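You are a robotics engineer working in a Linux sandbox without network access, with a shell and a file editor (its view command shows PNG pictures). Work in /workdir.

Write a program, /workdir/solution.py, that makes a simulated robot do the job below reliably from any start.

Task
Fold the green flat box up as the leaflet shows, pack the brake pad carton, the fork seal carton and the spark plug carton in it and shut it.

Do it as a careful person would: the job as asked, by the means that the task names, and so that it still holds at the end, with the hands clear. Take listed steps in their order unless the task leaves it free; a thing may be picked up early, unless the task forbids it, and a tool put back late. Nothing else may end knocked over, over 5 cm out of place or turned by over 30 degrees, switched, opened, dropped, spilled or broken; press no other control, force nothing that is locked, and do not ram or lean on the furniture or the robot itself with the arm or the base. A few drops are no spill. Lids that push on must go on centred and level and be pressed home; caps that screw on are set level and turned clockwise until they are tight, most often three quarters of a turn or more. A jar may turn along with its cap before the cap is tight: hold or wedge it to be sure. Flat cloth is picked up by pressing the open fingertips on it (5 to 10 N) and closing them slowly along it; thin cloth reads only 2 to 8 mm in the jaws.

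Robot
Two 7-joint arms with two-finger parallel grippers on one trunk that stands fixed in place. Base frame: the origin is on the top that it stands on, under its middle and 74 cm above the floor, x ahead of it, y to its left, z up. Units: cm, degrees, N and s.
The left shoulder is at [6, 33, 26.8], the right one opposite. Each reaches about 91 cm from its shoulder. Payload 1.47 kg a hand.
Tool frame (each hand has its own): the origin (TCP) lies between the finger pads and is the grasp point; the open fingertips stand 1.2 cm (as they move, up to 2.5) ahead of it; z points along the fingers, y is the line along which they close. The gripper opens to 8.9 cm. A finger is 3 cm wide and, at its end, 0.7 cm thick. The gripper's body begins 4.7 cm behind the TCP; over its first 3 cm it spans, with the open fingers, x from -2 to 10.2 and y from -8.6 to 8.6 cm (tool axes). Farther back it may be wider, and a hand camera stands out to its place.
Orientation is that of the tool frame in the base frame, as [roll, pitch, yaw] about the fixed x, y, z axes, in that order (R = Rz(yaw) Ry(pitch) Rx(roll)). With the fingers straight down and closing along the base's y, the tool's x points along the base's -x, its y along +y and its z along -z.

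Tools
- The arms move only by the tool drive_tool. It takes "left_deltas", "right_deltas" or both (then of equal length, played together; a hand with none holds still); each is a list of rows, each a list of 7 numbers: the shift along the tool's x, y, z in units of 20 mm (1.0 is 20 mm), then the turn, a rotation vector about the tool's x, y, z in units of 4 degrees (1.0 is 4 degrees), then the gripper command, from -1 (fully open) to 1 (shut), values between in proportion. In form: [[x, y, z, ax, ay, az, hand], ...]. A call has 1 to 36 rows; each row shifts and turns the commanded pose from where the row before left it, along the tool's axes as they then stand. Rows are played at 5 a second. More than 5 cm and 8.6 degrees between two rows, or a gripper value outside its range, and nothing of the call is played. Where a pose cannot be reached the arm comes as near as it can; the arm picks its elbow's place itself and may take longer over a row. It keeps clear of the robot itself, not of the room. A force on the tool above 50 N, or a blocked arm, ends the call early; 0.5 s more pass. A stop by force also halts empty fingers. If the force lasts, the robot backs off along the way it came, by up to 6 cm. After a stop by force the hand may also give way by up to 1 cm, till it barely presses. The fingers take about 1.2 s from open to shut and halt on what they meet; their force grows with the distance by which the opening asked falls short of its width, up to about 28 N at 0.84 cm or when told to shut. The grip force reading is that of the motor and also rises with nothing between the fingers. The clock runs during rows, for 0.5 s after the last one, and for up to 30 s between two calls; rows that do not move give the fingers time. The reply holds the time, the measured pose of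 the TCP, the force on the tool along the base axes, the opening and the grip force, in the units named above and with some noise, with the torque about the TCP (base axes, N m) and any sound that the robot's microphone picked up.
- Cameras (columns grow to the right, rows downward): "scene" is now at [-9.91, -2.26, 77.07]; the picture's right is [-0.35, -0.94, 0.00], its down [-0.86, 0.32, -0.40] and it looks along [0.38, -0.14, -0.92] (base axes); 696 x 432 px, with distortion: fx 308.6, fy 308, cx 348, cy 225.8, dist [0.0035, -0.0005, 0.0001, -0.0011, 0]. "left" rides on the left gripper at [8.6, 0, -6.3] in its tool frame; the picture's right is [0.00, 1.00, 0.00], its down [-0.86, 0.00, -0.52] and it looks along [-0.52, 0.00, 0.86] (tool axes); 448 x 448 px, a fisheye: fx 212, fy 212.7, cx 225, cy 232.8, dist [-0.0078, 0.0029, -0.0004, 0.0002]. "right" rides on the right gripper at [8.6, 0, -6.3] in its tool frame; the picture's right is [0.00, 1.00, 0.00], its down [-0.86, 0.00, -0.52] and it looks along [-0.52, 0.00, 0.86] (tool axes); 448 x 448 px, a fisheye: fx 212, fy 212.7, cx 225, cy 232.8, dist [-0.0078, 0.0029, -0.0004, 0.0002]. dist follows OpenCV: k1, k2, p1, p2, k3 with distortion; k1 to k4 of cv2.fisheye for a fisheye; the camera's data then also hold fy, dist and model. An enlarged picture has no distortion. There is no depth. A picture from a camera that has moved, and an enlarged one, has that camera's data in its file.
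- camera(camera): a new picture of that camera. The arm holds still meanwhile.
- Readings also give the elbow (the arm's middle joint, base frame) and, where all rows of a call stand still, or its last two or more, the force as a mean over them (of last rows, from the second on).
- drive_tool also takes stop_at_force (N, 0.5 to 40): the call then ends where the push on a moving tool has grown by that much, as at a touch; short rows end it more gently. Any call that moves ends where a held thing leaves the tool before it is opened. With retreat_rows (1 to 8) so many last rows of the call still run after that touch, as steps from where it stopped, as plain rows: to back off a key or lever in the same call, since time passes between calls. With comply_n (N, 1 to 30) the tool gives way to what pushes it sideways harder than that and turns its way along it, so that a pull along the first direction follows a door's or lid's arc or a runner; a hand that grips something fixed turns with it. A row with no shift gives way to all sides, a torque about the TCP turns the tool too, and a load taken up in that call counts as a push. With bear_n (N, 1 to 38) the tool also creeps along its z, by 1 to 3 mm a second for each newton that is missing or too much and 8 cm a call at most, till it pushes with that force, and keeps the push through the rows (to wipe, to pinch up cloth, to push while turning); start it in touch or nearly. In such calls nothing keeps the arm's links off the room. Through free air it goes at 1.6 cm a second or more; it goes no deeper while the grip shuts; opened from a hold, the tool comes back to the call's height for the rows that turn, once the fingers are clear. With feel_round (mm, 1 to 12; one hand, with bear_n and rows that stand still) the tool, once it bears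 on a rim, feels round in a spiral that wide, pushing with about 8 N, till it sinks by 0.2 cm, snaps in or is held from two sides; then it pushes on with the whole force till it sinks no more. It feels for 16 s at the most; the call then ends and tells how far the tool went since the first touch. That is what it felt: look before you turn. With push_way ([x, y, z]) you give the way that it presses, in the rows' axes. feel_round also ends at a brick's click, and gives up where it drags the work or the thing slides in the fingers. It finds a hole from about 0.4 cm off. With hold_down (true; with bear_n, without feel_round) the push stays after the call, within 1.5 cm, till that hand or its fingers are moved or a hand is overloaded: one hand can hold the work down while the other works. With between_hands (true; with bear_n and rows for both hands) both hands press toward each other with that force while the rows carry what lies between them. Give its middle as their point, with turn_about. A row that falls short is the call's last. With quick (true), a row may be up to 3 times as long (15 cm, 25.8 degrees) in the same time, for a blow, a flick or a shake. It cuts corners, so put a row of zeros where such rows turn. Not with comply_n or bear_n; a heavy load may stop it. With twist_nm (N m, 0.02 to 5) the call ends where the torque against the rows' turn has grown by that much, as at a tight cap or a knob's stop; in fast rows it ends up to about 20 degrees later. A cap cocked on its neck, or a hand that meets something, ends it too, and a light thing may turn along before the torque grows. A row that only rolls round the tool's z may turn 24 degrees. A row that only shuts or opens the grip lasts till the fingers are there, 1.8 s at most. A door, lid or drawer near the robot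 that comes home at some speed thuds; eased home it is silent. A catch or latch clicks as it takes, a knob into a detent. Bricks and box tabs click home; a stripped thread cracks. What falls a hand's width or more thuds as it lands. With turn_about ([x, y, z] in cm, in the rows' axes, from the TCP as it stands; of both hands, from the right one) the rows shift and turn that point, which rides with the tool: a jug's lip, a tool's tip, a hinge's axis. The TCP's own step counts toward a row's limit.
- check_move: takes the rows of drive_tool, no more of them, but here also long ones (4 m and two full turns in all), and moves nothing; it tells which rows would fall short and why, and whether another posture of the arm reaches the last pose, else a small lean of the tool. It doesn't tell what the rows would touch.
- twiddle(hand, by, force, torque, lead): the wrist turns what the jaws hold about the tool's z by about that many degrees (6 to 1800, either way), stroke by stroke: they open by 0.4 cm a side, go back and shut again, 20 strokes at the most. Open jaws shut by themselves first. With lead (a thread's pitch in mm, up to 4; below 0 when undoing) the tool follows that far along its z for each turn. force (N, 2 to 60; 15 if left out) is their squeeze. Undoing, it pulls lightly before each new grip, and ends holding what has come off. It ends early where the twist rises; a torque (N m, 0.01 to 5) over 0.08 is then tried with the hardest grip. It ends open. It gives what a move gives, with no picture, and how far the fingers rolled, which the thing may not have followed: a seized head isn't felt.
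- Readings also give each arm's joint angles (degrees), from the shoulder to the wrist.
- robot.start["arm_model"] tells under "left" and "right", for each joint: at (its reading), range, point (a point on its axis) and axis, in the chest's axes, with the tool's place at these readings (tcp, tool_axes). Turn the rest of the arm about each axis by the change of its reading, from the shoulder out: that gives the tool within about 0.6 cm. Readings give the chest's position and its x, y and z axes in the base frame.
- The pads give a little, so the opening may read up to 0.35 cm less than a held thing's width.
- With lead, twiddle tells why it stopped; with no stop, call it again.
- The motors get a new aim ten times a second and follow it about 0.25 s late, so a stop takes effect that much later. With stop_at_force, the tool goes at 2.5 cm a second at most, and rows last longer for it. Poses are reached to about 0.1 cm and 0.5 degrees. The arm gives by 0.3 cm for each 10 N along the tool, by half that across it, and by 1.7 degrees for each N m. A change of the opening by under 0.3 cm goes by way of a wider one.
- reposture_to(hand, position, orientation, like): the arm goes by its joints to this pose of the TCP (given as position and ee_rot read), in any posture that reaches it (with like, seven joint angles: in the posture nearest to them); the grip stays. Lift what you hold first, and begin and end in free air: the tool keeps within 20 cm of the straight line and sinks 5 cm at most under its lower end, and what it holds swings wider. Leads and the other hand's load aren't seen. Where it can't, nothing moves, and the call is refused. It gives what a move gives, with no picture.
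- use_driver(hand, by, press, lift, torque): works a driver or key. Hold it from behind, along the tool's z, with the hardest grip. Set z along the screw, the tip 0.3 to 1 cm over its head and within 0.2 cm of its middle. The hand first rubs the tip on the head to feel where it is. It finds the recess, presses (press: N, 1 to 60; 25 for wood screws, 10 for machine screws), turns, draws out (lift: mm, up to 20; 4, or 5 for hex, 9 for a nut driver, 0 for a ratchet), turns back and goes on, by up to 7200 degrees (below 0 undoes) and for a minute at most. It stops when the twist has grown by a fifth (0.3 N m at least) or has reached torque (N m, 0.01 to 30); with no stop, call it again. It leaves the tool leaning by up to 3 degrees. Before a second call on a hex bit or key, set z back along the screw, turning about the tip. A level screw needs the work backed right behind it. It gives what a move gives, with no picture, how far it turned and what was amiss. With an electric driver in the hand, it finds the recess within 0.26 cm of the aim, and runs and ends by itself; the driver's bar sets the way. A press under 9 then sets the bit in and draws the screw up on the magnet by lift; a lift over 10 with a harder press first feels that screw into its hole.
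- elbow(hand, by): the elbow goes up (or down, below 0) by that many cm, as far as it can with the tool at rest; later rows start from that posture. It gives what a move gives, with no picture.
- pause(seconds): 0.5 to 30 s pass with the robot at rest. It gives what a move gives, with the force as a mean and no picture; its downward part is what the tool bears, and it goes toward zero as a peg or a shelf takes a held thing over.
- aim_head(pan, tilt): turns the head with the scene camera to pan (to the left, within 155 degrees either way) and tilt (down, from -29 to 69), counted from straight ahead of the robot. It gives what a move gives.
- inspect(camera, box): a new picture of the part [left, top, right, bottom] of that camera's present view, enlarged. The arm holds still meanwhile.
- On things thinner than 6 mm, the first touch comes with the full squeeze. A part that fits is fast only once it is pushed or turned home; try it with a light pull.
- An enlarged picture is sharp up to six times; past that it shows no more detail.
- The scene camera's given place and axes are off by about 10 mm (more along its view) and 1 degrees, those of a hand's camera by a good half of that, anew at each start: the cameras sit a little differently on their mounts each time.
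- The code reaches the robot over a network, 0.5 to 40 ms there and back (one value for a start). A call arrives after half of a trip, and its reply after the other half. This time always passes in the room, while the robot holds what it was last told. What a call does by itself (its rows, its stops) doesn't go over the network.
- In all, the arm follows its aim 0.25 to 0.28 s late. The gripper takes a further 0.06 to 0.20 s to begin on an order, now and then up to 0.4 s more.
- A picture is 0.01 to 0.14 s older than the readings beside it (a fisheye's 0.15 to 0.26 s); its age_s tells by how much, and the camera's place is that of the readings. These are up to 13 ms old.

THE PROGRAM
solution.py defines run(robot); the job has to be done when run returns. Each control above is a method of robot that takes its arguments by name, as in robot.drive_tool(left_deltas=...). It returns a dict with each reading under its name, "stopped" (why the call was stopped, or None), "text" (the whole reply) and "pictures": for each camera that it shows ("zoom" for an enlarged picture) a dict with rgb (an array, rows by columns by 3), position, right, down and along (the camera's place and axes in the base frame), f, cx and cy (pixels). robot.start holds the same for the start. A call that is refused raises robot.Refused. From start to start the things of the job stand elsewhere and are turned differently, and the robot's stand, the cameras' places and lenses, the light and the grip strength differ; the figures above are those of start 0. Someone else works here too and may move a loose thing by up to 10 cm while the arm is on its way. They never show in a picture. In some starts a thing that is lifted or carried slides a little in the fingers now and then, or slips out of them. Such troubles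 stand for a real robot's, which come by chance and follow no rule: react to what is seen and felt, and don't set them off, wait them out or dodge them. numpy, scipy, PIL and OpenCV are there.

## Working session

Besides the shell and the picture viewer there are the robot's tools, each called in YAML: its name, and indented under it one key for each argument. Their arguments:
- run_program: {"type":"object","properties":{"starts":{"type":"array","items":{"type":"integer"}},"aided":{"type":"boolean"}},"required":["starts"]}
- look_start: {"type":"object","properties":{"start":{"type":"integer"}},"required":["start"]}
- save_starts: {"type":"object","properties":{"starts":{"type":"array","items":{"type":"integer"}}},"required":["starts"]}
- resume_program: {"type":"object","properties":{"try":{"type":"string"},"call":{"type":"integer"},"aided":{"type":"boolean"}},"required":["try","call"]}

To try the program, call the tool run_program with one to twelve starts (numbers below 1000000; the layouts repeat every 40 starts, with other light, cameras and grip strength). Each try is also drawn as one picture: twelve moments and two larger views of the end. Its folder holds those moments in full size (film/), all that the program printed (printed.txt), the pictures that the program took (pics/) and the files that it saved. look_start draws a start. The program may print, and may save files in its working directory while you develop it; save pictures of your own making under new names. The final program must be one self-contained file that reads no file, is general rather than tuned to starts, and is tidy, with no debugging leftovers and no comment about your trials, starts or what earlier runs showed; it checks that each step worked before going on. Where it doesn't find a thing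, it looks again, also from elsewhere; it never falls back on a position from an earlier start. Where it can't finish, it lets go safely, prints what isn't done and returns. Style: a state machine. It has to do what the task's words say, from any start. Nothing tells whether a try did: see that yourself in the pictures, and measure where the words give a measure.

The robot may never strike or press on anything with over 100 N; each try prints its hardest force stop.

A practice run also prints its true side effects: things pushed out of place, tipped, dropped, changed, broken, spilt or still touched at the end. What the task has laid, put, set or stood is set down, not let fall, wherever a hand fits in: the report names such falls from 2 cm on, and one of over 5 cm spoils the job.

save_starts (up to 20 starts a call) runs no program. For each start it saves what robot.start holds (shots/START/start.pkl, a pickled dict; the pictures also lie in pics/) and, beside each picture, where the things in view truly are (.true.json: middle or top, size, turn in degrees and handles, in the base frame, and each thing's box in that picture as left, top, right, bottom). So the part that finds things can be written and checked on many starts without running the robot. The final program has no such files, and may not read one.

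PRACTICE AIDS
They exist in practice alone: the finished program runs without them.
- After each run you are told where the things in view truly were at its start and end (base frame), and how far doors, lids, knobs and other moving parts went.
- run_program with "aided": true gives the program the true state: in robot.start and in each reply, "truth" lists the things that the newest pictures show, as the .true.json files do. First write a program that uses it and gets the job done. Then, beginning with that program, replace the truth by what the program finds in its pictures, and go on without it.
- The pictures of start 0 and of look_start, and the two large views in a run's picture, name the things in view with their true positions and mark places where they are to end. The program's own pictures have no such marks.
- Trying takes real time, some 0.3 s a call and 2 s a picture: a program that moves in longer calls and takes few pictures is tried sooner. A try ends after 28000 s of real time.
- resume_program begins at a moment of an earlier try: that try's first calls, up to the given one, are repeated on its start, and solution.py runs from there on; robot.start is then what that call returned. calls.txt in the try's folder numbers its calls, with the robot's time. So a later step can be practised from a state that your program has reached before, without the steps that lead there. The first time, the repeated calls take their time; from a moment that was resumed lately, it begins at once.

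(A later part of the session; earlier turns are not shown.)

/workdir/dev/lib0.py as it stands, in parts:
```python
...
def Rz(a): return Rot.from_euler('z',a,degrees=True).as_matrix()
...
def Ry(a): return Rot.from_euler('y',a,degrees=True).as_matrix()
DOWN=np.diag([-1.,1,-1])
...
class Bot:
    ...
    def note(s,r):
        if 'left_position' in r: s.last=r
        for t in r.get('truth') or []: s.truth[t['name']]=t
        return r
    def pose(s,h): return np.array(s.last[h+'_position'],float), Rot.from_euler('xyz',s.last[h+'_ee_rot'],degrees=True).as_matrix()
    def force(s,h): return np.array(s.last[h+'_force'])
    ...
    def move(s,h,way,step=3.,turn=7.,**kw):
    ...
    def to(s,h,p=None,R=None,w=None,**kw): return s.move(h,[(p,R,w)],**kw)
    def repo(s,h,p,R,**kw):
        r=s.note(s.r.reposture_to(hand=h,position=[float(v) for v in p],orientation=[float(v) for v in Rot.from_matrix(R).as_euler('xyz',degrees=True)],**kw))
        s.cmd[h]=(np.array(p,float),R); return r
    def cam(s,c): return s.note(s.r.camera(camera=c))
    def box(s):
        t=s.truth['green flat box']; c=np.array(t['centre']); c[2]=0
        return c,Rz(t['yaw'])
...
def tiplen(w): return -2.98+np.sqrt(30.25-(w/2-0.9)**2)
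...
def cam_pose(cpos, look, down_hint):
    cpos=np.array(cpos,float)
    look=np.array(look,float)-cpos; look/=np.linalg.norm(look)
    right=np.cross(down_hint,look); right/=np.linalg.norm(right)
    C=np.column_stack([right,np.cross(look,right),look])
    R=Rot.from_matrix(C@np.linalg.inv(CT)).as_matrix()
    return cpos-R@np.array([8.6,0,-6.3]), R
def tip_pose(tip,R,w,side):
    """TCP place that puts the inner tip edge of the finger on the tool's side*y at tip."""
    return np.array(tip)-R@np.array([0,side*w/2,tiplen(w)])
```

run_program:
  starts: [8]
  aided: true

```text
start 8: the program ran to its end; ended at 31 s after 28 calls; force stops 0; side effects: order box is still touched; picture: runs/011_start8/film.png
truly, at the start (base frame, cm): green flat box middle [45.3, -57.2, 0.2], turned -42.0 degrees; brake pad carton middle [38.1, -23.2, 1.1], turned 88.0 degrees; green flat box inside top [45.4, -57.1, 0.3], turned -42.0 degrees; fork seal carton middle [49.4, -25.4, 1.0], turned -25.0 degrees; spark plug carton middle [31.3, -40.5, 1.2], turned 74.0 degrees; green flat box inner wall middle [34.6, -69.1, 0.2], turned to 0.0 degrees (shut 90.0, open 0.0); green flat box left front ear middle [29.2, -57.1, 0.2], turned to -0.0 degrees (shut 90.0, open 0.0); green flat box wall top middle [36.4, -67.1, 0.2], turned to -0.0 degrees (shut 90.0, open 0.0); green flat box front wall middle [38.2, -65.1, 0.2], turned to -0.0 degrees (shut 90.0, open 0.0); box leaflet middle [75.3, -17.6, 13.3], turned -45.0 degrees; green flat box left lid wing middle [51.1, -34.3, 0.2], turned to 0.0 degrees (shut 90.0, open 0.0); green flat box left side middle [36.3, -49.1, 0.2], turned to 0.0 degrees (shut 90.0, open 0.0); green flat box right front ear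 middle [47.0, -73.3, 0.2], turned to -0.0 degrees (shut 90.0, open 0.0); green flat box left back ear middle [43.4, -41.3, 0.2], turned to 0.0 degrees (shut 90.0, open 0.0); green flat box lid flap middle [65.6, -34.8, 0.2], turned to 0.0 degrees (shut 90.0, open 0.0)
truly, at the end (base frame, cm): green flat box middle [45.7, -57.6, 0.2], turned -42.0 degrees; brake pad carton middle [38.1, -23.2, 1.1], turned 88.0 degrees; green flat box inside top [45.9, -57.5, 0.3], turned -42.0 degrees; fork seal carton middle [49.4, -25.4, 1.0], turned -25.0 degrees; spark plug carton middle [31.3, -40.5, 1.2], turned 74.0 degrees; green flat box right side middle [54.7, -65.7, 0.2], turned to 0.1 degrees (shut 90.0, open 0.0); green flat box right back ear middle [61.7, -57.8, 0.2], turned to 0.1 degrees (shut 90.0, open 0.0); green flat box right front ear middle [47.5, -73.7, 0.2], turned to 0.0 degrees (shut 90.0, open 0.0); green flat box back wall middle [52.8, -49.8, 0.2], turned to 0.0 degrees (shut 90.0, open 0.0); green flat box front wall middle [38.7, -65.5, 0.2], turned to 0.0 degrees (shut 90.0, open 0.0); green flat box wall top middle [36.9, -67.5, 0.2], turned to -0.0 degrees (shut 90.0, open 0.0); green flat box inner wall middle [35.1, -69.5, 0.2], turned to -0.0 degrees (shut 90.0, open 0.0); green flat box right lid wing middle [67.9, -49.4, 0.2], turned to 0.0 degrees (shut 90.0, open 0.0); green flat box left side middle [36.8, -49.6, 0.2], turned to 0.0 degrees (shut 90.0, open 0.0); green flat box lid middle [59.5, -42.3, 0.2], turned to -0.0 degrees (shut 90.0, open 0.0); green flat box left back ear middle [43.8, -41.8, 0.2], turned to 0.0 degrees (shut 90.0, open 0.0)
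truly, parts that move: green flat box inner wall turns from 90 (shut) to 0 (open) degrees: 0 at the start, 0 to 0 on the way, -0 at the end; green flat box left front ear turns from 90 (shut) to 0 (open) degrees: -0 at the start, -0 to -0 on the way, 0 at the end; green flat box wall top turns from 90 (shut) to 0 (open) degrees: -0 at the start, -0 to -0 on the way, -0 at the end; green flat box front wall turns from 90 (shut) to 0 (open) degrees: -0 at the start, -0 to -0 on the way, 0 at the end; green flat box left lid wing turns from 90 (shut) to 0 (open) degrees: 0 at the start, 0 to 0 on the way, 0 at the end; green flat box left side turns from 90 (shut) to 0 (open) degrees: 0 at the start, 0 to 0 on the way, 0 at the end; green flat box right front ear turns from 90 (shut) to 0 (open) degrees: -0 at the start, -0 to -0 on the way, 0 at the end; green flat box left back ear turns from 90 (shut) to 0 (open) degrees: 0 at the start, 0 to 0 on the way, 0 at the end
.03 1.3  RS 0.0 [0. 0. 0.]
zero 11.3 err [0.11 0.02 0.49] [-0.  -0.1 -0.1] F [-3.18 -2.59  7.1 ] w 5.03 1.9  RS 0.0 [0. 0. 0.]
in .8 12.1 err [0.16 0.02 0.76] [ 0.   0.  -0.1] F [-4.5  -2.03 13.9 ] w 5.11 4.0  RS 0.0 [0. 0. 0.]
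zero 13.2 err [0.16 0.01 0.76] [ 0.   0.1 -0.1] F [-4.61 -1.46 13.5 ] w 5.11 4.1  RS 0.0 [0. 0. 0.]
4 14.2 err [0. 0. 0.] [0. 0. 0.] F [-0.28  0.16  0.5 ] w 4.99 0.0 stopped in row 1 (right hand): the held thing left RS 0.0 [0. 0. 0.]
zero 15.4 err [0.02 0.01 0.04] [0. 0. 0.] F [ 0.9 -0.4 -0.3] w 4.99 0.1  RS 0.0 [0. 0. 0.]
x5 16.3 err [ 0.05 -0.03  0.14] [0. 0. 0.] F [ 0.55 -0.31  0.5 ] w 4.99 0.1  RS 0.0 [0. 0. 0.]
x4.8 17.1 err [0.   0.   0.14] [0. 0. 0.] F [ 0.37 -1.01  0.2 ] w 4.99 0.1  RS 0.0 [0. 0. 0.]
x4.6 17.8 err [-0.04 -0.07  0.01] [0. 0. 0.] F [1.02 0.51 0.3 ] w 4.99 0.1  RS 0.0 [0. 0. 0.]
z-.2 18.6 err [ 0.01 -0.04  0.02] [0. 0. 0.] F [-0.23  1.   -0.2 ] w 4.99 0.1  RS 0.0 [0. 0. 0.]
z+.2 19.3 err [-0.01 -0.06  0.01] [0. 0. 0.] F [ 0.97 -0.33  0.5 ] w 4.99 0.0  RS 0.0 [0. 0. 0.]
pre 20.6 err [ 0.1   0.1  -0.02] [0.1 0.  0. ] F [-1.38 -0.71 -0.1 ] w 6.01 0.0  RS 0.0 [0. 0. 0.]
down 21.9 err [0.16 0.06 0.72] [0.1 0.4 0. ] F [-3.37  0.6  11.8 ] w 6.18 4.5  RS 0.0 [0. 0. 0.]
[0.27, 0.4, -0.03]
-1.5 5.6 23.2 err [0.19 0.07 0.7 ] [-0.1  0.4 -0. ] F [-2.5  -1.85 12.9 ] w 5.83 3.8  RS 0.0 [0. 0. 0.]
     tips [9.06 0.07 0.27] [14.89  0.07  0.08]
-1.5 5.2 24.5 err [0.18 0.07 0.72] [0.1 0.1 0. ] F [-1.69  0.23 11.2 ] w 5.39 5.3  RS 0.4 [0. 0. 0.]
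     tips [9.08 0.07 0.26] [14.47  0.07  0.11]
-1.5 4.8 25.8 err [0.46 0.08 0.74] [ 0.1 -0.1 -0.1] F [-0.68  0.6  11.6 ] w 5.08 7.7  RS 0.8 [0. 0. 0.]
     tips [9.33 0.08 0.28] [14.4   0.08  0.16]
0 4.8 26.5 err [0.41 0.07 0.74] [ 0.1 -0.3 -0.1] F [2.67 0.92 9.2 ] w 5.05 7.0  RS 2.7 [0. 0. 0.]
     tips [9.3  0.08 0.26] [14.35  0.07  0.29]
2 4.8 27.3 err [0.42 0.07 0.76] [ 0.1 -0.3 -0.1] F [3.   0.41 6.8 ] w 5.05 6.3  RS 4.9 [-0.07 -0.07  0.  ]
     tips [9.3  0.08 0.28] [14.35  0.07  0.48]
5 4.8 28.1 err [0.42 0.05 0.77] [ 0.1 -0.  -0.1] F [ 1.76  1.18 10.7 ] w 5.01 7.0  RS 7.7 [-0.07 -0.07  0.  ]
     tips [9.31 0.06 0.29] [14.3   0.05  0.73]
10 4.8 29.1 err [0. 0. 0.] [0. 0. 0.] F [ 0.14 -0.01  2.4 ] w 4.82 0.1 stopped in row 1 (right hand): the held thing left RS 0.1 [0. 0. 0.]
     tips [9.16 0.02 0.31] [13.92  0.01  1.05]
20 4.5 30.6 err [-0.1   0.05 -0.07] [0.1 0.2 0. ] F [-2.27  1.18  2.3 ] w 4.64 1.0  RS 0.1 [ 0.56 -0.03  0.  ]
     tips [ 8.82  0.05 -0.57] [13.19  0.05  1.  ]
```

```bash
cd /workdir; head -8 runs/011_start8/printed.txt; python3 -c "
from PIL import Image
im=Image.open('runs/011_start8/film.png'); im.crop((640,600,1280,1000)).resize((1280,800),Image.LANCZOS).save('view/m.png')"
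```

```text
repo 3.3 err [ 0.01 -0.02 -0.01] [-0.1  0.  -0.1] F [-0.18 -0.7  -1.6 ] w 8.89 0.1  RS 0.0 [0. 0. 0.]
4 4.6 err [ 0.01 -0.01  0.09] [ 0.   0.1 -0.1] F [-0.48  0.24  0.  ] w 4.94 0.1  RS 0.0 [0. 0. 0.]
in .5 5.9 err [0.11 0.02 0.5 ] [-0.  -0.1 -0.1] F [-2.24 -2.15  7.7 ] w 5.03 1.8  RS 0.0 [0. 0. 0.]
pause 7.5 err [0.11 0.02 0.49] [-0.  -0.1 -0.1] F [-1.25 -2.2   8.5 ] w 5.03 1.3  RS 0.0 [0. 0. 0.]
pause 9.0 err [0.11 0.02 0.49] [-0.  -0.1 -0.1] F [-2.35 -1.58  7.6 ] w 5.03 1.5  RS 0.0 [0. 0. 0.]
zero 10.2 err [0.11 0.02 0.49] [-0.  -0.1 -0.1] F [-1.72 -1.82  8.4 ] w 5.03 1.3  RS 0.0 [0. 0. 0.]
zero 11.3 err [0.11 0.02 0.49] [-0.  -0.1 -0.1] F [-3.18 -2.59  7.1 ] w 5.03 1.9  RS 0.0 [0. 0. 0.]
in .8 12.1 err [0.16 0.02 0.76] [ 0.   0.  -0.1] F [-4.5  -2.03 13.9 ] w 5.11 4.0  RS 0.0 [0. 0. 0.]
```

View /workdir/view/m.png

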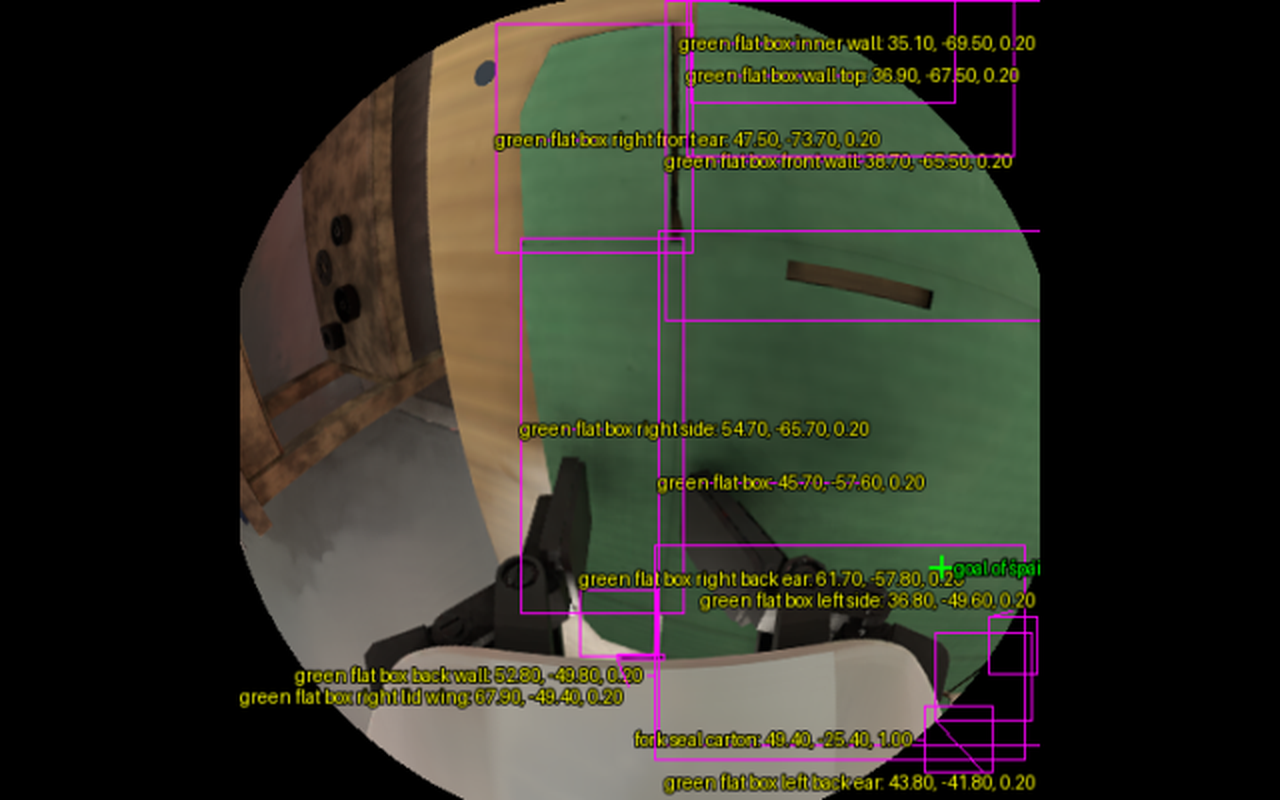

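```bash
cd /workdir; cat > dev/e2.py <<'E'
def run(robot):
    b=Bot(robot); h='right'; c,B=b.box()
    W=lambda x,y,z: c+B@np.array([x,y,z])
    p,R=cam_pose(W(-2,4,40),W(-2,4,0),B@[0,1,0])
    b.repo(h,p,R); r=b.cam(h)
    R0=B@Rz(90)@DOWN   # tool y = -X
    def err(tag):
        p,R=b.pose(h); w=b.last['right_gripper_width']; c,B=b.box()
        print(tag,'F',B.T@b.force(h),'w',w,b.last['right_finger_force'],(b.last['stopped'] or '')[:50],'RS',b.truth['green flat box right side']['now'],
          'tips',(B.T@(p+R@[0,w/2,tiplen(w)]-c))[[0,2]],(B.T@(p+R@[0,-w/2,tiplen(w)]-c))[[0,2]])
    b.repo(h,W(12,0,10),R0)
    def P(ang,w,z,x):
        R=B@Ry(-ang)@Rz(90)@DOWN
        return tip_pose(W(x,0,z),R,w,1),R,w
    for name,x0,z,t0,seq in [
        ('A',9.0,-0.5,-2.8,[[(-2.8,5.4),(-2.8,4.7)],[(2,4.7),(8,4.7),(14,4.7)],[(20,4.7),(26,4.4)],[(32,4.4),(38,4.4),(44,4.4)]]),
        ('B',7.0,-0.7,-2.0,[[(-2,7.4),(-2,6.7)],[(2,6.7),(6,6.7),(10,6.4)],[(14,6.1),(18,5.8)],[(22,5.5),(26,5.2),(30,4.9)]])]:
        c,B=b.box(); w0=14.45-x0+0.6
        b.move(h,[P(t0,w0,1.5,x0)])
        b.move(h,[P(t0,w0,z,x0)],step=0.5); err(name+' down')
        for s in seq:
            r=b.move(h,[P(a,w,z,x0) for a,w in s]); err(str(s[-1]))
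            if r['stopped']: break
        a,w=s[-1]
        b.move(h,[P(a,w+2,z,x0)]); err('open')
        b.move(h,[P(a,w+2,6,x0)]); b.move(h,[P(0,w+2,8,x0)]);err('up')
        if b.truth['green flat box right side']['now']>5: break
E
cat dev/lib0.py dev/e2.py > solution.py
```

```text
(no output)
```

run_program:
  starts: [8]
  aided: true

```text
start 8: the program ran to its end; ended at 22 s after 17 calls; force stops 0; side effects: none; picture: runs/012_start8/film.png
truly, at the start (base frame, cm): green flat box middle [45.3, -57.2, 0.2], turned -42.0 degrees; brake pad carton middle [38.1, -23.2, 1.1], turned 88.0 degrees; green flat box inside top [45.4, -57.1, 0.3], turned -42.0 degrees; fork seal carton middle [49.4, -25.4, 1.0], turned -25.0 degrees; spark plug carton middle [31.3, -40.5, 1.2], turned 74.0 degrees; green flat box inner wall middle [34.6, -69.1, 0.2], turned to 0.0 degrees (shut 90.0, open 0.0); green flat box left front ear middle [29.2, -57.1, 0.2], turned to -0.0 degrees (shut 90.0, open 0.0); green flat box wall top middle [36.4, -67.1, 0.2], turned to -0.0 degrees (shut 90.0, open 0.0); green flat box front wall middle [38.2, -65.1, 0.2], turned to -0.0 degrees (shut 90.0, open 0.0); box leaflet middle [75.3, -17.6, 13.3], turned -45.0 degrees; green flat box left lid wing middle [51.1, -34.3, 0.2], turned to 0.0 degrees (shut 90.0, open 0.0); green flat box left side middle [36.3, -49.1, 0.2], turned to 0.0 degrees (shut 90.0, open 0.0); green flat box right front ear middle [47.0, -73.3, 0.2], turned to -0.0 degrees (shut 90.0, open 0.0); green flat box left back ear middle [43.4, -41.3, 0.2], turned to 0.0 degrees (shut 90.0, open 0.0); green flat box lid flap middle [65.6, -34.8, 0.2], turned to 0.0 degrees (shut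 90.0, open 0.0)
truly, at the end (base frame, cm): green flat box middle [46.1, -57.9, 0.2], turned -41.0 degrees; brake pad carton middle [38.1, -23.2, 1.1], turned 88.0 degrees; green flat box inside top [46.2, -57.8, 0.3], turned -41.0 degrees; fork seal carton middle [49.4, -25.4, 1.0], turned -25.0 degrees; spark plug carton middle [31.3, -40.5, 1.2], turned 74.0 degrees; green flat box right side middle [55.1, -65.9, 0.2], turned to 1.1 degrees (shut 90.0, open 0.0); green flat box right front ear middle [48.0, -74.0, 0.2], turned to 0.0 degrees (shut 90.0, open 0.0); green flat box right back ear middle [62.1, -58.0, 0.2], turned to 0.1 degrees (shut 90.0, open 0.0); green flat box front wall middle [39.1, -65.9, 0.2], turned to 0.0 degrees (shut 90.0, open 0.0); green flat box back wall middle [53.1, -50.0, 0.2], turned to 0.0 degrees (shut 90.0, open 0.0); green flat box wall top middle [37.3, -67.9, 0.2], turned to -0.0 degrees (shut 90.0, open 0.0); green flat box inner wall middle [35.5, -69.9, 0.2], turned to -0.0 degrees (shut 90.0, open 0.0); green flat box right lid wing middle [68.3, -49.6, 0.2], turned to 0.1 degrees (shut 90.0, open 0.0); green flat box left side middle [37.1, -49.9, 0.2], turned to 0.1 degrees (shut 90.0, open 0.0); green flat box lid middle [59.8, -42.5, 0.2], turned to -0.0 degrees (shut 90.0, open 0.0); green flat box left front ear middle [30.0, -58.0, 0.2], turned to -0.0 degrees (shut 90.0, open 0.0)
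truly, parts that move: green flat box inner wall turns from 90 (shut) to 0 (open) degrees: 0 at the start, 0 to 0 on the way, -0 at the end; green flat box left front ear turns from 90 (shut) to 0 (open) degrees: -0 at the start, -0 to -0 on the way, -0 at the end; green flat box wall top turns from 90 (shut) to 0 (open) degrees: -0 at the start, -0 to -0 on the way, -0 at the end; green flat box front wall turns from 90 (shut) to 0 (open) degrees: -0 at the start, -0 to 0.1 on the way, 0 at the end; green flat box left lid wing turns from 90 (shut) to 0 (open) degrees: 0 at the start, 0 to 0 on the way, 0 at the end; green flat box left side turns from 90 (shut) to 0 (open) degrees: 0 at the start, 0 to 0.1 on the way, 0.1 at the end; green flat box right front ear turns from 90 (shut) to 0 (open) degrees: -0 at the start, -0 to -0 on the way, 0 at the end; green flat box left back ear turns from 90 (shut) to 0 (open) degrees: 0 at the start, 0 to 0.2 on the way, 0.2 at the end
A down F [-3.02 -0.83 10.3 ] w 6.27 4.0  RS 0.0 tips [9.08 0.3 ] [15.34  0.01]
(-2.8, 4.7) F [3.08 0.62 8.7 ] w 4.92 5.2  RS 0.4 tips [9.56 0.3 ] [14.48  0.1 ]
(14, 4.7) F [ 0.33 -0.37  2.6 ] w 4.76 0.1 stopped in row 3 (right hand): the held thing left RS 0.2 tips [9.21 0.26] [13.89  1.15]
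open F [-2.39  0.41  5.3 ] w 6.8 2.0  RS 0.2 tips [ 8.58 -0.27] [15.19  1.32]
up F [ 0.2  -0.22 -0.8 ] w 6.71 0.1  RS 0.2 tips [8.5  7.86] [15.21  7.86]
B down F [-4.68 -1.52 16.5 ] w 8.37 8.8  RS 0.2 tips [7.   0.26] [15.36 -0.08]
(-2, 6.7) F [ 3.83 -1.26  6.3 ] w 7.07 9.8  RS 0.8 tips [7.34 0.28] [14.4   0.08]
(10, 6.4) F [1.43 0.35 3.1 ] w 6.49 0.1 stopped in row 3 (right hand): the held thing left RS 1.1 tips [ 6.66 -0.1 ] [13.07  0.9 ]
open F [-1.91  0.03  5.1 ] w 8.55 2.2  RS 1.1 tips [ 5.96 -0.54] [14.38  0.91]
up F [ 0.1  -0.57 -1.  ] w 8.36 0.1  RS 1.1 tips [6.14 7.79] [14.5   7.84]
```

```bash
cd /workdir; cat > dev/e2.py <<'E'
def run(robot):
    b=Bot(robot); h='right'; c,B=b.box()
    W=lambda x,y,z: c+B@np.array([x,y,z])
    p,R=cam_pose(W(-3,-2,38),W(-3,2,0),B@[1,0,0])
    b.repo('left',[25,55,25],DOWN)
    b.repo(h,p,R); r=b.cam(h); print(len(r['truth']))
    def err(tag):
        p,R=b.pose(h); w=b.last['right_gripper_width']; c,B=b.box()
        print(tag,'F',(B.T@b.force(h))[[0,2]],(B.T@b.force('left'))[[0,2]],(b.last['stopped'] or '')[:60],'LS',b.truth['green flat box left side']['now'],
          'tip',(B.T@(p+R@[0,-w/2,tiplen(w)]-c))[[0,2]],b.truth['green flat box']['centre'])
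    def P(lean,x,z,w=7):
        R=B@Ry(-lean)@Rz(-90)@DOWN   # tool y = +X
        return tip_pose(W(x,0,z),R,w,-1),R,w
    p,R,w=P(6,-15.2,8); b.repo(h,p,R); b.to(h,w=7)
    RL=B@Rz(90)@Ry(0)@DOWN
    RL=B@Ry(15)@B.T@RL
    b.repo('left',W(7,0,8),RL); b.to('left',w=0); print(b.last['left_joint angles'],b.last['right_joint angles'])
    b.to('left',tip_pose(W(5,0,-0.6),RL,0,0),step=1); err('hold')
    b.move(h,[P(6,-15.2,0.6)]); b.move(h,[P(6,-15.2,0.08)],step=0.3); err('down')
    b.move(h,[P(6,-14.1,0.08)],step=0.4); err('push')
    def arc(a,sq=0.35): a=np.radians(a); return -9.65-(4.8-sq)*np.cos(a),0.08+4.8*np.sin(a)
    for a,l in ((5,8),(10,12),(20,20),(30,25)):
        b.move(h,[P(l,*arc(a))],turn=4); err(f'arc {a}')
    b.move(h,[P(25,-12.3,1.5)],step=0.5); err('under')
    b.move(h,[P(25,-15.5,0.6)],step=0.5); err('release')
    if b.truth['green flat box left side']['now']<10: return
    b.move(h,[P(25,-12.,0.6)],step=0.5); err('in')
    for x in (-11,-10,-9,-8,-7):
        b.move(h,[P(0,x,2.5)],step=0.7); b.note(robot.pause(seconds=1)); err(f'x {x}')
        b.move(h,[P(15,-14,1.5)],step=1); err('   release')
    b.note(robot.pause(seconds=10)); err('   10s')
E
cat dev/lib0.py dev/e2.py > solution.py
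```

```text
(no output)
```

run_program:
  starts: [31]
  aided: true

```text
start 31: the program crashed; ended at 5 s after 2 calls; force stops 0; side effects: none; picture: runs/013_start31/film.png
truly, at the start (base frame, cm): green flat box middle [30.4, 18.9, 0.2], turned 92.0 degrees; brake pad carton middle [18.0, -13.8, 1.1], turned 179.0 degrees; green flat box inside top [30.2, 18.9, 0.3], turned 92.0 degrees; fork seal carton middle [0.4, -9.8, 1.0], turned -66.0 degrees; spark plug carton middle [31.1, -3.7, 1.2], turned 71.0 degrees; green flat box front wall middle [41.0, 19.3, 0.2], turned to -0.0 degrees (shut 90.0, open 0.0); green flat box right front ear middle [40.6, 31.4, 0.2], turned to -0.0 degrees (shut 90.0, open 0.0); green flat box wall top middle [43.7, 19.4, 0.2], turned to -0.0 degrees (shut 90.0, open 0.0); green flat box left front ear middle [41.6, 7.3, 0.2], turned to -0.0 degrees (shut 90.0, open 0.0); green flat box inner wall middle [46.4, 19.5, 0.2], turned to -0.0 degrees (shut 90.0, open 0.0); green flat box right side middle [29.9, 30.9, 0.2], turned to 0.0 degrees (shut 90.0, open 0.0); green flat box left side middle [30.9, 6.8, 0.2], turned to 0.0 degrees (shut 90.0, open 0.0); green flat box back wall middle [19.8, 18.4, 0.2], turned to -0.0 degrees (shut 90.0, open 0.0); green flat box right back ear middle [19.4, 30.5, 0.2], turned to 0.0 degrees (shut 90.0, open 0.0); green flat box left back ear middle [20.4, 6.4, 0.2], turned to 0.0 degrees (shut 90.0, open 0.0); green flat box lid middle [9.8, 18.0, 0.2], turned to 0.0 degrees (shut 90.0, open 0.0)
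truly, at the end (base frame, cm): green flat box middle [30.4, 18.9, 0.2], turned 92.0 degrees; brake pad carton middle [18.0, -13.8, 1.1], turned 179.0 degrees; green flat box inside top [30.2, 18.9, 0.3], turned 92.0 degrees; fork seal carton middle [0.4, -9.8, 1.0], turned -66.0 degrees; spark plug carton middle [31.1, -3.7, 1.2], turned 71.0 degrees; green flat box left front ear middle [41.6, 7.3, 0.2], turned to -0.0 degrees (shut 90.0, open 0.0); green flat box left side middle [30.9, 6.8, 0.2], turned to 0.0 degrees (shut 90.0, open 0.0); green flat box right side middle [29.9, 30.9, 0.2], turned to 0.0 degrees (shut 90.0, open 0.0); green flat box right back ear middle [19.4, 30.5, 0.2], turned to 0.0 degrees (shut 90.0, open 0.0); green flat box inner wall middle [46.4, 19.5, 0.2], turned to -0.0 degrees (shut 90.0, open 0.0); green flat box wall top middle [43.7, 19.4, 0.2], turned to -0.0 degrees (shut 90.0, open 0.0); green flat box front wall middle [41.0, 19.3, 0.2], turned to -0.0 degrees (shut 90.0, open 0.0); green flat box right front ear middle [40.6, 31.4, 0.2], turned to -0.0 degrees (shut 90.0, open 0.0); green flat box left back ear middle [20.4, 6.4, 0.2], turned to 0.0 degrees (shut 90.0, open 0.0); green flat box right lid wing middle [9.0, 29.1, 0.2], turned to 0.0 degrees (shut 90.0, open 0.0); green flat box back wall middle [19.8, 18.4, 0.2], turned to -0.0 degrees (shut 90.0, open 0.0)
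truly, parts that move: green flat box front wall turns from 90 (shut) to 0 (open) degrees: -0 at the start, -0 to -0 on the way, -0 at the end; green flat box right front ear turns from 90 (shut) to 0 (open) degrees: -0 at the start, -0 to -0 on the way, -0 at the end; green flat box wall top turns from 90 (shut) to 0 (open) degrees: -0 at the start, -0 to -0 on the way, -0 at the end; green flat box left front ear turns from 90 (shut) to 0 (open) degrees: -0 at the start, -0 to -0 on the way, -0 at the end; green flat box inner wall turns from 90 (shut) to 0 (open) degrees: -0 at the start, -0 to -0 on the way, -0 at the end; green flat box right side turns from 90 (shut) to 0 (open) degrees: 0 at the start, 0 to 0 on the way, 0 at the end; green flat box left side turns from 90 (shut) to 0 (open) degrees: 0 at the start, 0 to 0 on the way, 0 at the end; green flat box back wall turns from 90 (shut) to 0 (open) degrees: -0 at the start, -0 to -0 on the way, -0 at the end
Traceback (most recent call last):
  File "solution.py", line 77, in run
    b.repo(h,p,R); r=b.cam(h); print(len(r['truth']))
    ~~~~~~^^^^^^^
  File "solution.py", line 45, in repo
    r=s.note(s.r.reposture_to(hand=h,position=[float(v) for v in p],orientation=[float(v) for v in Rot.from_matrix(R).as_euler('xyz',degrees=True)],**kw))
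             ~~~~~~~~~~~~~~~~^^^^^^^^^^^^^^^^^^^^^^^^^^^^^^^^^^^^^^^^^^^^^^^^^^^^^^^^^^^^^^^^^^^^^^^^^^^^^^^^^^^^^^^^^^^^^^^^^^^^^^^^^^^^^^^^^^^^^^^^^^^^
Refused: it found no way there; nothing moved
```

```bash
cd /workdir; python3 - <<'E'
s=open('dev/e2.py').read()
s=s.replace("p,R=cam_pose(W(-3,-2,38),W(-3,2,0),B@[1,0,0])\n    b.repo('left',[25,55,25],DOWN)\n    b.repo(h,p,R); r=b.cam(h); print(len(r['truth']))",
"""b.to('left',[42,45,25],Rz(90)@DOWN)
    p,R=cam_pose(W(-10,-2,38),W(-8,-2,0),B@[0,-1,0])
    b.to(h,p,R); r=b.cam(h); print(len(r['truth']))""")
s=s.replace("p,R,w=P(6,-15.2,8); b.repo(h,p,R); b.to(h,w=7)","b.move(h,[P(6,-15.2,8)])")
s=s.replace("b.repo('left',W(7,0,8),RL); b.to('left',w=0);","b.to('left',[38,35,15],Rz(170)@DOWN); b.to('left',W(7,0,8),RL,0);")
open('dev/e2.py','w').write(s)
E
cat dev/lib0.py dev/e2.py > solution.py
```

```text
(no output)
```

run_program:
  starts: [31]
  aided: true

```text
start 31: the program ran to its end; ended at 24 s after 16 calls; force stops 1, the hardest at 50 N; side effects: order box is still touched; picture: runs/014_start31/film.png
truly, at the start (base frame, cm): green flat box middle [30.4, 18.9, 0.2], turned 92.0 degrees; brake pad carton middle [18.0, -13.8, 1.1], turned 179.0 degrees; green flat box inside top [30.2, 18.9, 0.3], turned 92.0 degrees; fork seal carton middle [0.4, -9.8, 1.0], turned -66.0 degrees; spark plug carton middle [31.1, -3.7, 1.2], turned 71.0 degrees; green flat box front wall middle [41.0, 19.3, 0.2], turned to -0.0 degrees (shut 90.0, open 0.0); green flat box right front ear middle [40.6, 31.4, 0.2], turned to -0.0 degrees (shut 90.0, open 0.0); green flat box wall top middle [43.7, 19.4, 0.2], turned to -0.0 degrees (shut 90.0, open 0.0); green flat box left front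 ear middle [41.6, 7.3, 0.2], turned to -0.0 degrees (shut 90.0, open 0.0); green flat box inner wall middle [46.4, 19.5, 0.2], turned to -0.0 degrees (shut 90.0, open 0.0); green flat box right side middle [29.9, 30.9, 0.2], turned to 0.0 degrees (shut 90.0, open 0.0); green flat box left side middle [30.9, 6.8, 0.2], turned to 0.0 degrees (shut 90.0, open 0.0); green flat box back wall middle [19.8, 18.4, 0.2], turned to -0.0 degrees (shut 90.0, open 0.0); green flat box right back ear middle [19.4, 30.5, 0.2], turned to 0.0 degrees (shut 90.0, open 0.0); green flat box left back ear middle [20.4, 6.4, 0.2], turned to 0.0 degrees (shut 90.0, open 0.0); green flat box lid middle [9.8, 18.0, 0.2], turned to 0.0 degrees (shut 90.0, open 0.0)
truly, at the end (base frame, cm): green flat box middle [30.7, 18.7, 0.2], turned 92.0 degrees; brake pad carton middle [18.0, -13.8, 1.1], turned 179.0 degrees; green flat box inside top [30.5, 18.7, 0.3], turned 92.0 degrees; fork seal carton middle [0.4, -9.8, 1.0], turned -66.0 degrees; spark plug carton middle [31.1, -3.7, 1.2], turned 71.0 degrees; green flat box left side middle [31.2, 6.6, 0.2], turned to -0.0 degrees (shut 90.0, open 0.0); green flat box right side middle [30.2, 30.8, 0.2], turned to 0.1 degrees (shut 90.0, open 0.0); green flat box left back ear middle [20.7, 6.2, 0.2], turned to 0.2 degrees (shut 90.0, open 0.0); green flat box left front ear middle [41.9, 7.1, 0.2], turned to 0.0 degrees (shut 90.0, open 0.0); green flat box back wall middle [20.1, 18.3, 0.2], turned to 0.0 degrees (shut 90.0, open 0.0); green flat box front wall middle [41.3, 19.1, 0.2], turned to 0.0 degrees (shut 90.0, open 0.0); green flat box right back ear middle [19.7, 30.3, 0.2], turned to 0.3 degrees (shut 90.0, open 0.0); green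 flat box right front ear middle [40.9, 31.2, 0.2], turned to 0.0 degrees (shut 90.0, open 0.0); green flat box wall top middle [44.0, 19.2, 0.2], turned to -0.0 degrees (shut 90.0, open 0.0); green flat box inner wall middle [46.7, 19.3, 0.2], turned to -0.0 degrees (shut 90.0, open 0.0); green flat box left lid wing middle [10.2, 6.8, 0.2], turned to -0.0 degrees (shut 90.0, open 0.0)
truly, parts that move: green flat box front wall turns from 90 (shut) to 0 (open) degrees: -0 at the start, -0 to -0 on the way, 0 at the end; green flat box right front ear turns from 90 (shut) to 0 (open) degrees: -0 at the start, -0 to -0 on the way, 0 at the end; green flat box wall top turns from 90 (shut) to 0 (open) degrees: -0 at the start, -0 to -0 on the way, -0 at the end; green flat box left front ear turns from 90 (shut) to 0 (open) degrees: -0 at the start, -0 to -0 on the way, 0 at the end; green flat box inner wall turns from 90 (shut) to 0 (open) degrees: -0 at the start, -0 to -0 on the way, -0 at the end; green flat box right side turns from 90 (shut) to 0 (open) degrees: 0 at the start, 0 to 0.1 on the way, 0.1 at the end; green flat box left side turns from 90 (shut) to 0 (open) degrees: 0 at the start, 0 to 0.1 on the way, -0 at the end; green flat box back wall turns from 90 (shut) to 0 (open) degrees: -0 at the start, -0 to -0 on the way, 0 at the end
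16
[32.4, -35.0, -33.2, 174.0, -6.1, 34.9, 10.7] [41.1, 8.3, 16.3, 131.3, 2.0, 35.7, -126.5]
hold F [-0.79 -0.2 ] [-0.75  4.  ] stopped in row 7 (left hand): the force on the tool passed i LS 0.1 tip [-14.81   8.06] [30.7, 18.7, 0.2]
down F [-0.66  0.6 ] [-0.14  4.3 ]  LS 0.1 tip [-14.83   0.18] [30.7, 18.7, 0.2]
push F [-2.68  4.  ] [-0.04  5.  ]  LS -0.0 tip [-13.83   0.32] [30.7, 18.7, 0.2]
arc 5 F [-0.11  0.1 ] [-0.86  4.9 ]  LS -0.0 tip [-13.73   0.55] [30.7, 18.7, 0.2]
arc 10 F [ 0.2 -0.1] [0.63 4.2 ]  LS -0.0 tip [-13.61   0.95] [30.7, 18.7, 0.2]
arc 20 F [ 0.58 -0.7 ] [0.24 4.4 ]  LS -0.0 tip [-13.43   1.88] [30.7, 18.7, 0.2]
arc 30 F [0.3 0. ] [-0.49  4.9 ]  LS -0.0 tip [-13.03   2.54] [30.7, 18.7, 0.2]
under F [ 0.21 -1.1 ] [0.05 4.5 ]  LS -0.0 tip [-11.82   1.49] [30.7, 18.7, 0.2]
release F [-0.11  0.8 ] [-0.27  5.2 ]  LS -0.0 tip [-15.08   0.72] [30.7, 18.7, 0.2]
```

```bash
cd /workdir; python3 - <<'E'
s=open('dev/e2.py').read()
s=s.replace("b.to('left',tip_pose(W(5,0,-0.6),RL,0,0),step=1); err('hold')",
"b.to('left',tip_pose(W(5,0,1.2),RL,0,0)); b.move('left',[(None,None,None)]*6,bear_n=15,hold_down=True); err('hold'); c,B=b.box()")
s=s.replace("b.move(h,[P(6,-15.2,0.6)]); b.move(h,[P(6,-15.2,0.08)],step=0.3); err('down')",
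"b.move(h,[P(6,-15.2,0.6)]); b.move(h,[P(6,-15.2,-0.15)],step=0.3); err('down')")
s=s.replace("b.move(h,[P(6,-14.1,0.08)],step=0.4)","b.move(h,[P(6,-13.9,-0.15)],step=0.4)")
s=s.replace("sq=0.35): a=np.radians(a); return -9.65-(4.8-sq)*np.cos(a),0.08+","sq=0.55): a=np.radians(a); return -9.65-(4.8-sq)*np.cos(a),0.0+")
open('dev/e2.py','w').write(s)
E
cat dev/lib0.py dev/e2.py > solution.py
```

```text
(no output)
```

run_program:
  starts: [31]
  aided: true

```text
start 31: the program ran to its end; ended at 26 s after 17 calls; force stops 0; side effects: order box is still touched; picture: runs/015_start31/film.png
truly, at the start (base frame, cm): green flat box middle [30.4, 18.9, 0.2], turned 92.0 degrees; brake pad carton middle [18.0, -13.8, 1.1], turned 179.0 degrees; green flat box inside top [30.2, 18.9, 0.3], turned 92.0 degrees; fork seal carton middle [0.4, -9.8, 1.0], turned -66.0 degrees; spark plug carton middle [31.1, -3.7, 1.2], turned 71.0 degrees; green flat box front wall middle [41.0, 19.3, 0.2], turned to -0.0 degrees (shut 90.0, open 0.0); green flat box right front ear middle [40.6, 31.4, 0.2], turned to -0.0 degrees (shut 90.0, open 0.0); green flat box wall top middle [43.7, 19.4, 0.2], turned to -0.0 degrees (shut 90.0, open 0.0); green flat box left front ear middle [41.6, 7.3, 0.2], turned to -0.0 degrees (shut 90.0, open 0.0); green flat box inner wall middle [46.4, 19.5, 0.2], turned to -0.0 degrees (shut 90.0, open 0.0); green flat box right side middle [29.9, 30.9, 0.2], turned to 0.0 degrees (shut 90.0, open 0.0); green flat box left side middle [30.9, 6.8, 0.2], turned to 0.0 degrees (shut 90.0, open 0.0); green flat box back wall middle [19.8, 18.4, 0.2], turned to -0.0 degrees (shut 90.0, open 0.0); green flat box right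 back ear middle [19.4, 30.5, 0.2], turned to 0.0 degrees (shut 90.0, open 0.0); green flat box left back ear middle [20.4, 6.4, 0.2], turned to 0.0 degrees (shut 90.0, open 0.0); green flat box lid middle [9.8, 18.0, 0.2], turned to 0.0 degrees (shut 90.0, open 0.0)
truly, at the end (base frame, cm): green flat box middle [30.6, 18.9, 0.2], turned 92.0 degrees; brake pad carton middle [18.0, -13.8, 1.1], turned 179.0 degrees; green flat box inside top [30.4, 18.9, 0.3], turned 92.0 degrees; fork seal carton middle [0.4, -9.8, 1.0], turned -66.0 degrees; spark plug carton middle [31.1, -3.7, 1.2], turned 71.0 degrees; green flat box left side middle [31.0, 6.8, 0.2], turned to 0.0 degrees (shut 90.0, open 0.0); green flat box right side middle [30.1, 30.9, 0.2], turned to 0.1 degrees (shut 90.0, open 0.0); green flat box left back ear middle [20.5, 6.4, 0.2], turned to 0.0 degrees (shut 90.0, open 0.0); green flat box left front ear middle [41.8, 7.2, 0.2], turned to 0.0 degrees (shut 90.0, open 0.0); green flat box front wall middle [41.1, 19.3, 0.2], turned to 0.0 degrees (shut 90.0, open 0.0); green flat box back wall middle [20.0, 18.5, 0.2], turned to 0.0 degrees (shut 90.0, open 0.0); green flat box right back ear middle [19.6, 30.5, 0.2], turned to 0.1 degrees (shut 90.0, open 0.0); green flat box right front ear middle [40.8, 31.3, 0.2], turned to 0.0 degrees (shut 90.0, open 0.0); green flat box wall top middle [43.9, 19.4, 0.2], turned to -0.0 degrees (shut 90.0, open 0.0); green flat box inner wall middle [46.6, 19.5, 0.2], turned to -0.0 degrees (shut 90.0, open 0.0); green flat box left lid wing middle [10.1, 7.0, 0.2], turned to -0.0 degrees (shut 90.0, open 0.0)
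truly, parts that move: green flat box front wall turns from 90 (shut) to 0 (open) degrees: -0 at the start, -0 to -0 on the way, 0 at the end; green flat box right front ear turns from 90 (shut) to 0 (open) degrees: -0 at the start, -0 to -0 on the way, 0 at the end; green flat box wall top turns from 90 (shut) to 0 (open) degrees: -0 at the start, -0 to -0 on the way, -0 at the end; green flat box left front ear turns from 90 (shut) to 0 (open) degrees: -0 at the start, -0 to -0 on the way, 0 at the end; green flat box inner wall turns from 90 (shut) to 0 (open) degrees: -0 at the start, -0 to -0 on the way, -0 at the end; green flat box right side turns from 90 (shut) to 0 (open) degrees: 0 at the start, 0 to 0.1 on the way, 0.1 at the end; green flat box left side turns from 90 (shut) to 0 (open) degrees: 0 at the start, 0 to 5.7 on the way, 0 at the end; green flat box back wall turns from 90 (shut) to 0 (open) degrees: -0 at the start, -0 to -0 on the way, 0 at the end
16
[31.8, -34.9, -32.3, 173.9, -5.2, 35.2, 10.3] [40.9, 8.4, 16.3, 131.2, 2.2, 35.8, -126.8]
hold F [0.71 0.2 ] [ 1.81 11.9 ]  LS 0.0 tip [-14.94   8.05] [30.5, 18.8, 0.2]
down F [-0.65  4.3 ] [ 1.46 16.  ]  LS 0.0 tip [-15.15   0.06] [30.5, 18.8, 0.2]
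push F [-6.58  5.8 ] [ 2.46 16.  ]  LS 0.0 tip [-14.39   0.06] [30.5, 18.8, 0.2]
arc 5 F [-6.01 -0.1 ] [ 1.88 15.  ]  LS 2.5 tip [-14.37   0.25] [30.5, 18.8, 0.2]
arc 10 F [-6.8 -0.8] [ 2.56 14.9 ]  LS 5.7 tip [-14.31   0.54] [30.5, 18.8, 0.2]
arc 20 F [-1.  -0.4] [ 3.82 14.7 ]  LS 0.0 tip [-13.76   1.62] [30.6, 18.9, 0.2]
arc 30 F [ 0.91 -0.3 ] [ 3.5 13.9]  LS 0.0 tip [-13.38   2.37] [30.6, 18.9, 0.2]
under F [ 0.17 -0.8 ] [ 3.31 14.7 ]  LS 0.0 tip [-12.42   1.4 ] [30.6, 18.9, 0.2]
release F [ 0.51 -0.1 ] [ 1.82 14.1 ]  LS 0.0 tip [-15.57   0.65] [30.6, 18.9, 0.2]
```

```bash
cd /workdir; cat > dev/e2.py <<'E'
def run(robot):
    b=Bot(robot); h='right'; c,B=b.box()
    W=lambda x,y,z: c+B@np.array([x,y,z])
    b.to('left',[42,45,25],Rz(90)@DOWN)
    p,R=cam_pose(W(-10,-2,38),W(-8,-2,0),B@[0,-1,0])
    b.to(h,p,R); r=b.cam(h)
    def err(tag):
        b.note(robot.pause(seconds=0.6))
        p,R=b.pose(h); w=b.last['right_gripper_width']; c,B=b.box()
        print(tag,'F',(B.T@b.force(h))[[0,2]],'LS',b.truth['green flat box left side']['now'],
          'tip',(B.T@(p+R@[0,-w/2,tiplen(w)]-c))[[0,2]])
    def P(lean,x,z,w=7):
        R=B@Ry(-lean)@Rz(-90)@DOWN   # tool y = +X
        return tip_pose(W(x,0,z),R,w,-1),R,w
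    b.move(h,[P(0,-15.2,8)])
    RL=B@Ry(15)@Rz(90)@DOWN
    b.to('left',[38,35,15],Rz(170)@DOWN); b.to('left',W(7,0,8),RL,0)
    b.to('left',tip_pose(W(5,0,1.2),RL,0,0)); b.move('left',[(None,None,None)]*6,bear_n=20,hold_down=True); err('hold'); c,B=b.box()
    def arc(a,sq=0.6): a=np.radians(a); return -9.65-(4.8-sq)*np.cos(a),0.0+4.8*np.sin(a)
    lean=-2
    b.move(h,[P(lean,-15.2,0.6)]); b.move(h,[P(lean,-15.2,-0.15)],step=0.3); err('down')
    b.move(h,[P(lean,-13.85,-0.15)],step=0.4); err('push')
    for a in (3,6,9,12,15,18,22,27,33,40):
        b.move(h,[P(lean+max(0,a-6)*0.6,*arc(a))],turn=4); err(f'arc {a}')
        if a>5 and b.truth['green flat box left side']['now']<1: return
    b.move(h,[P(25,-12.3,1.5)],step=0.5); err('under')
    b.move(h,[P(25,-15.5,0.6)],step=0.5); err('release')
    if b.truth['green flat box left side']['now']<10: return
    b.move(h,[P(25,-12.,0.6)],step=0.5); err('in')
    for x in (-11,-10,-9,-8,-7):
        b.move(h,[P(0,x,2.5)],step=0.7); err(f'x {x}')
        b.move(h,[P(15,-14,1.5)],step=1); err('   release')
    b.note(robot.pause(seconds=10)); err('   10s')
E
cat dev/lib0.py dev/e2.py > solution.py
```

```text
(no output)
```

run_program:
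  starts: [31]
  aided: true

```text
start 31: the program ran to its end; ended at 28 s after 18 calls; force stops 0; side effects: order box is still touched; picture: runs/016_start31/film.png
truly, at the start (base frame, cm): green flat box middle [30.4, 18.9, 0.2], turned 92.0 degrees; brake pad carton middle [18.0, -13.8, 1.1], turned 179.0 degrees; green flat box inside top [30.2, 18.9, 0.3], turned 92.0 degrees; fork seal carton middle [0.4, -9.8, 1.0], turned -66.0 degrees; spark plug carton middle [31.1, -3.7, 1.2], turned 71.0 degrees; green flat box front wall middle [41.0, 19.3, 0.2], turned to -0.0 degrees (shut 90.0, open 0.0); green flat box right front ear middle [40.6, 31.4, 0.2], turned to -0.0 degrees (shut 90.0, open 0.0); green flat box wall top middle [43.7, 19.4, 0.2], turned to -0.0 degrees (shut 90.0, open 0.0); green flat box left front ear middle [41.6, 7.3, 0.2], turned to -0.0 degrees (shut 90.0, open 0.0); green flat box inner wall middle [46.4, 19.5, 0.2], turned to -0.0 degrees (shut 90.0, open 0.0); green flat box right side middle [29.9, 30.9, 0.2], turned to 0.0 degrees (shut 90.0, open 0.0); green flat box left side middle [30.9, 6.8, 0.2], turned to 0.0 degrees (shut 90.0, open 0.0); green flat box back wall middle [19.8, 18.4, 0.2], turned to -0.0 degrees (shut 90.0, open 0.0); green flat box right back ear middle [19.4, 30.5, 0.2], turned to 0.0 degrees (shut 90.0, open 0.0); green flat box left back ear middle [20.4, 6.4, 0.2], turned to 0.0 degrees (shut 90.0, open 0.0); green flat box lid middle [9.8, 18.0, 0.2], turned to 0.0 degrees (shut 90.0, open 0.0)
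truly, at the end (base frame, cm): green flat box middle [30.6, 18.8, 0.2], turned 92.0 degrees; brake pad carton middle [18.0, -13.8, 1.1], turned 179.0 degrees; green flat box inside top [30.4, 18.8, 0.3], turned 92.0 degrees; fork seal carton middle [0.4, -9.8, 1.0], turned -66.0 degrees; spark plug carton middle [31.1, -3.7, 1.2], turned 71.0 degrees; green flat box left side middle [31.1, 6.8, 0.2], turned to 0.0 degrees (shut 90.0, open 0.0); green flat box right side middle [30.1, 30.9, 0.2], turned to 0.1 degrees (shut 90.0, open 0.0); green flat box left back ear middle [20.6, 6.4, 0.2], turned to 0.1 degrees (shut 90.0, open 0.0); green flat box left front ear middle [41.8, 7.2, 0.2], turned to 0.1 degrees (shut 90.0, open 0.0); green flat box front wall middle [41.2, 19.2, 0.2], turned to 0.0 degrees (shut 90.0, open 0.0); green flat box back wall middle [20.0, 18.4, 0.2], turned to 0.1 degrees (shut 90.0, open 0.0); green flat box right back ear middle [19.6, 30.4, 0.2], turned to 0.1 degrees (shut 90.0, open 0.0); green flat box right front ear middle [40.8, 31.3, 0.2], turned to 0.0 degrees (shut 90.0, open 0.0); green flat box wall top middle [43.9, 19.3, 0.2], turned to -0.0 degrees (shut 90.0, open 0.0); green flat box inner wall middle [46.6, 19.5, 0.2], turned to -0.0 degrees (shut 90.0, open 0.0); green flat box left lid wing middle [10.1, 6.9, 0.2], turned to -0.0 degrees (shut 90.0, open 0.0)
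truly, parts that move: green flat box front wall turns from 90 (shut) to 0 (open) degrees: -0 at the start, -0 to -0 on the way, 0 at the end; green flat box right front ear turns from 90 (shut) to 0 (open) degrees: -0 at the start, -0 to -0 on the way, 0 at the end; green flat box wall top turns from 90 (shut) to 0 (open) degrees: -0 at the start, -0 to -0 on the way, -0 at the end; green flat box left front ear turns from 90 (shut) to 0 (open) degrees: -0 at the start, -0 to 0.1 on the way, 0.1 at the end; green flat box inner wall turns from 90 (shut) to 0 (open) degrees: -0 at the start, -0 to -0 on the way, -0 at the end; green flat box right side turns from 90 (shut) to 0 (open) degrees: 0 at the start, 0 to 0.1 on the way, 0.1 at the end; green flat box left side turns from 90 (shut) to 0 (open) degrees: 0 at the start, 0 to 0 on the way, 0 at the end; green flat box back wall turns from 90 (shut) to 0 (open) degrees: -0 at the start, -0 to 0.1 on the way, 0.1 at the end
hold F [-0.39 -0.1 ] LS 0.0 tip [-14.91   8.07]
down F [1.95 6.8 ] LS 0.0 tip [-14.88   0.28]
push F [-4.4  9.7] LS -0.0 tip [-14.02   0.32]
arc 3 F [-1.78  1.4 ] LS 0.0 tip [-13.85   0.36]
arc 6 F [-0.29  1.6 ] LS 0.0 tip [-13.74   0.46]
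```

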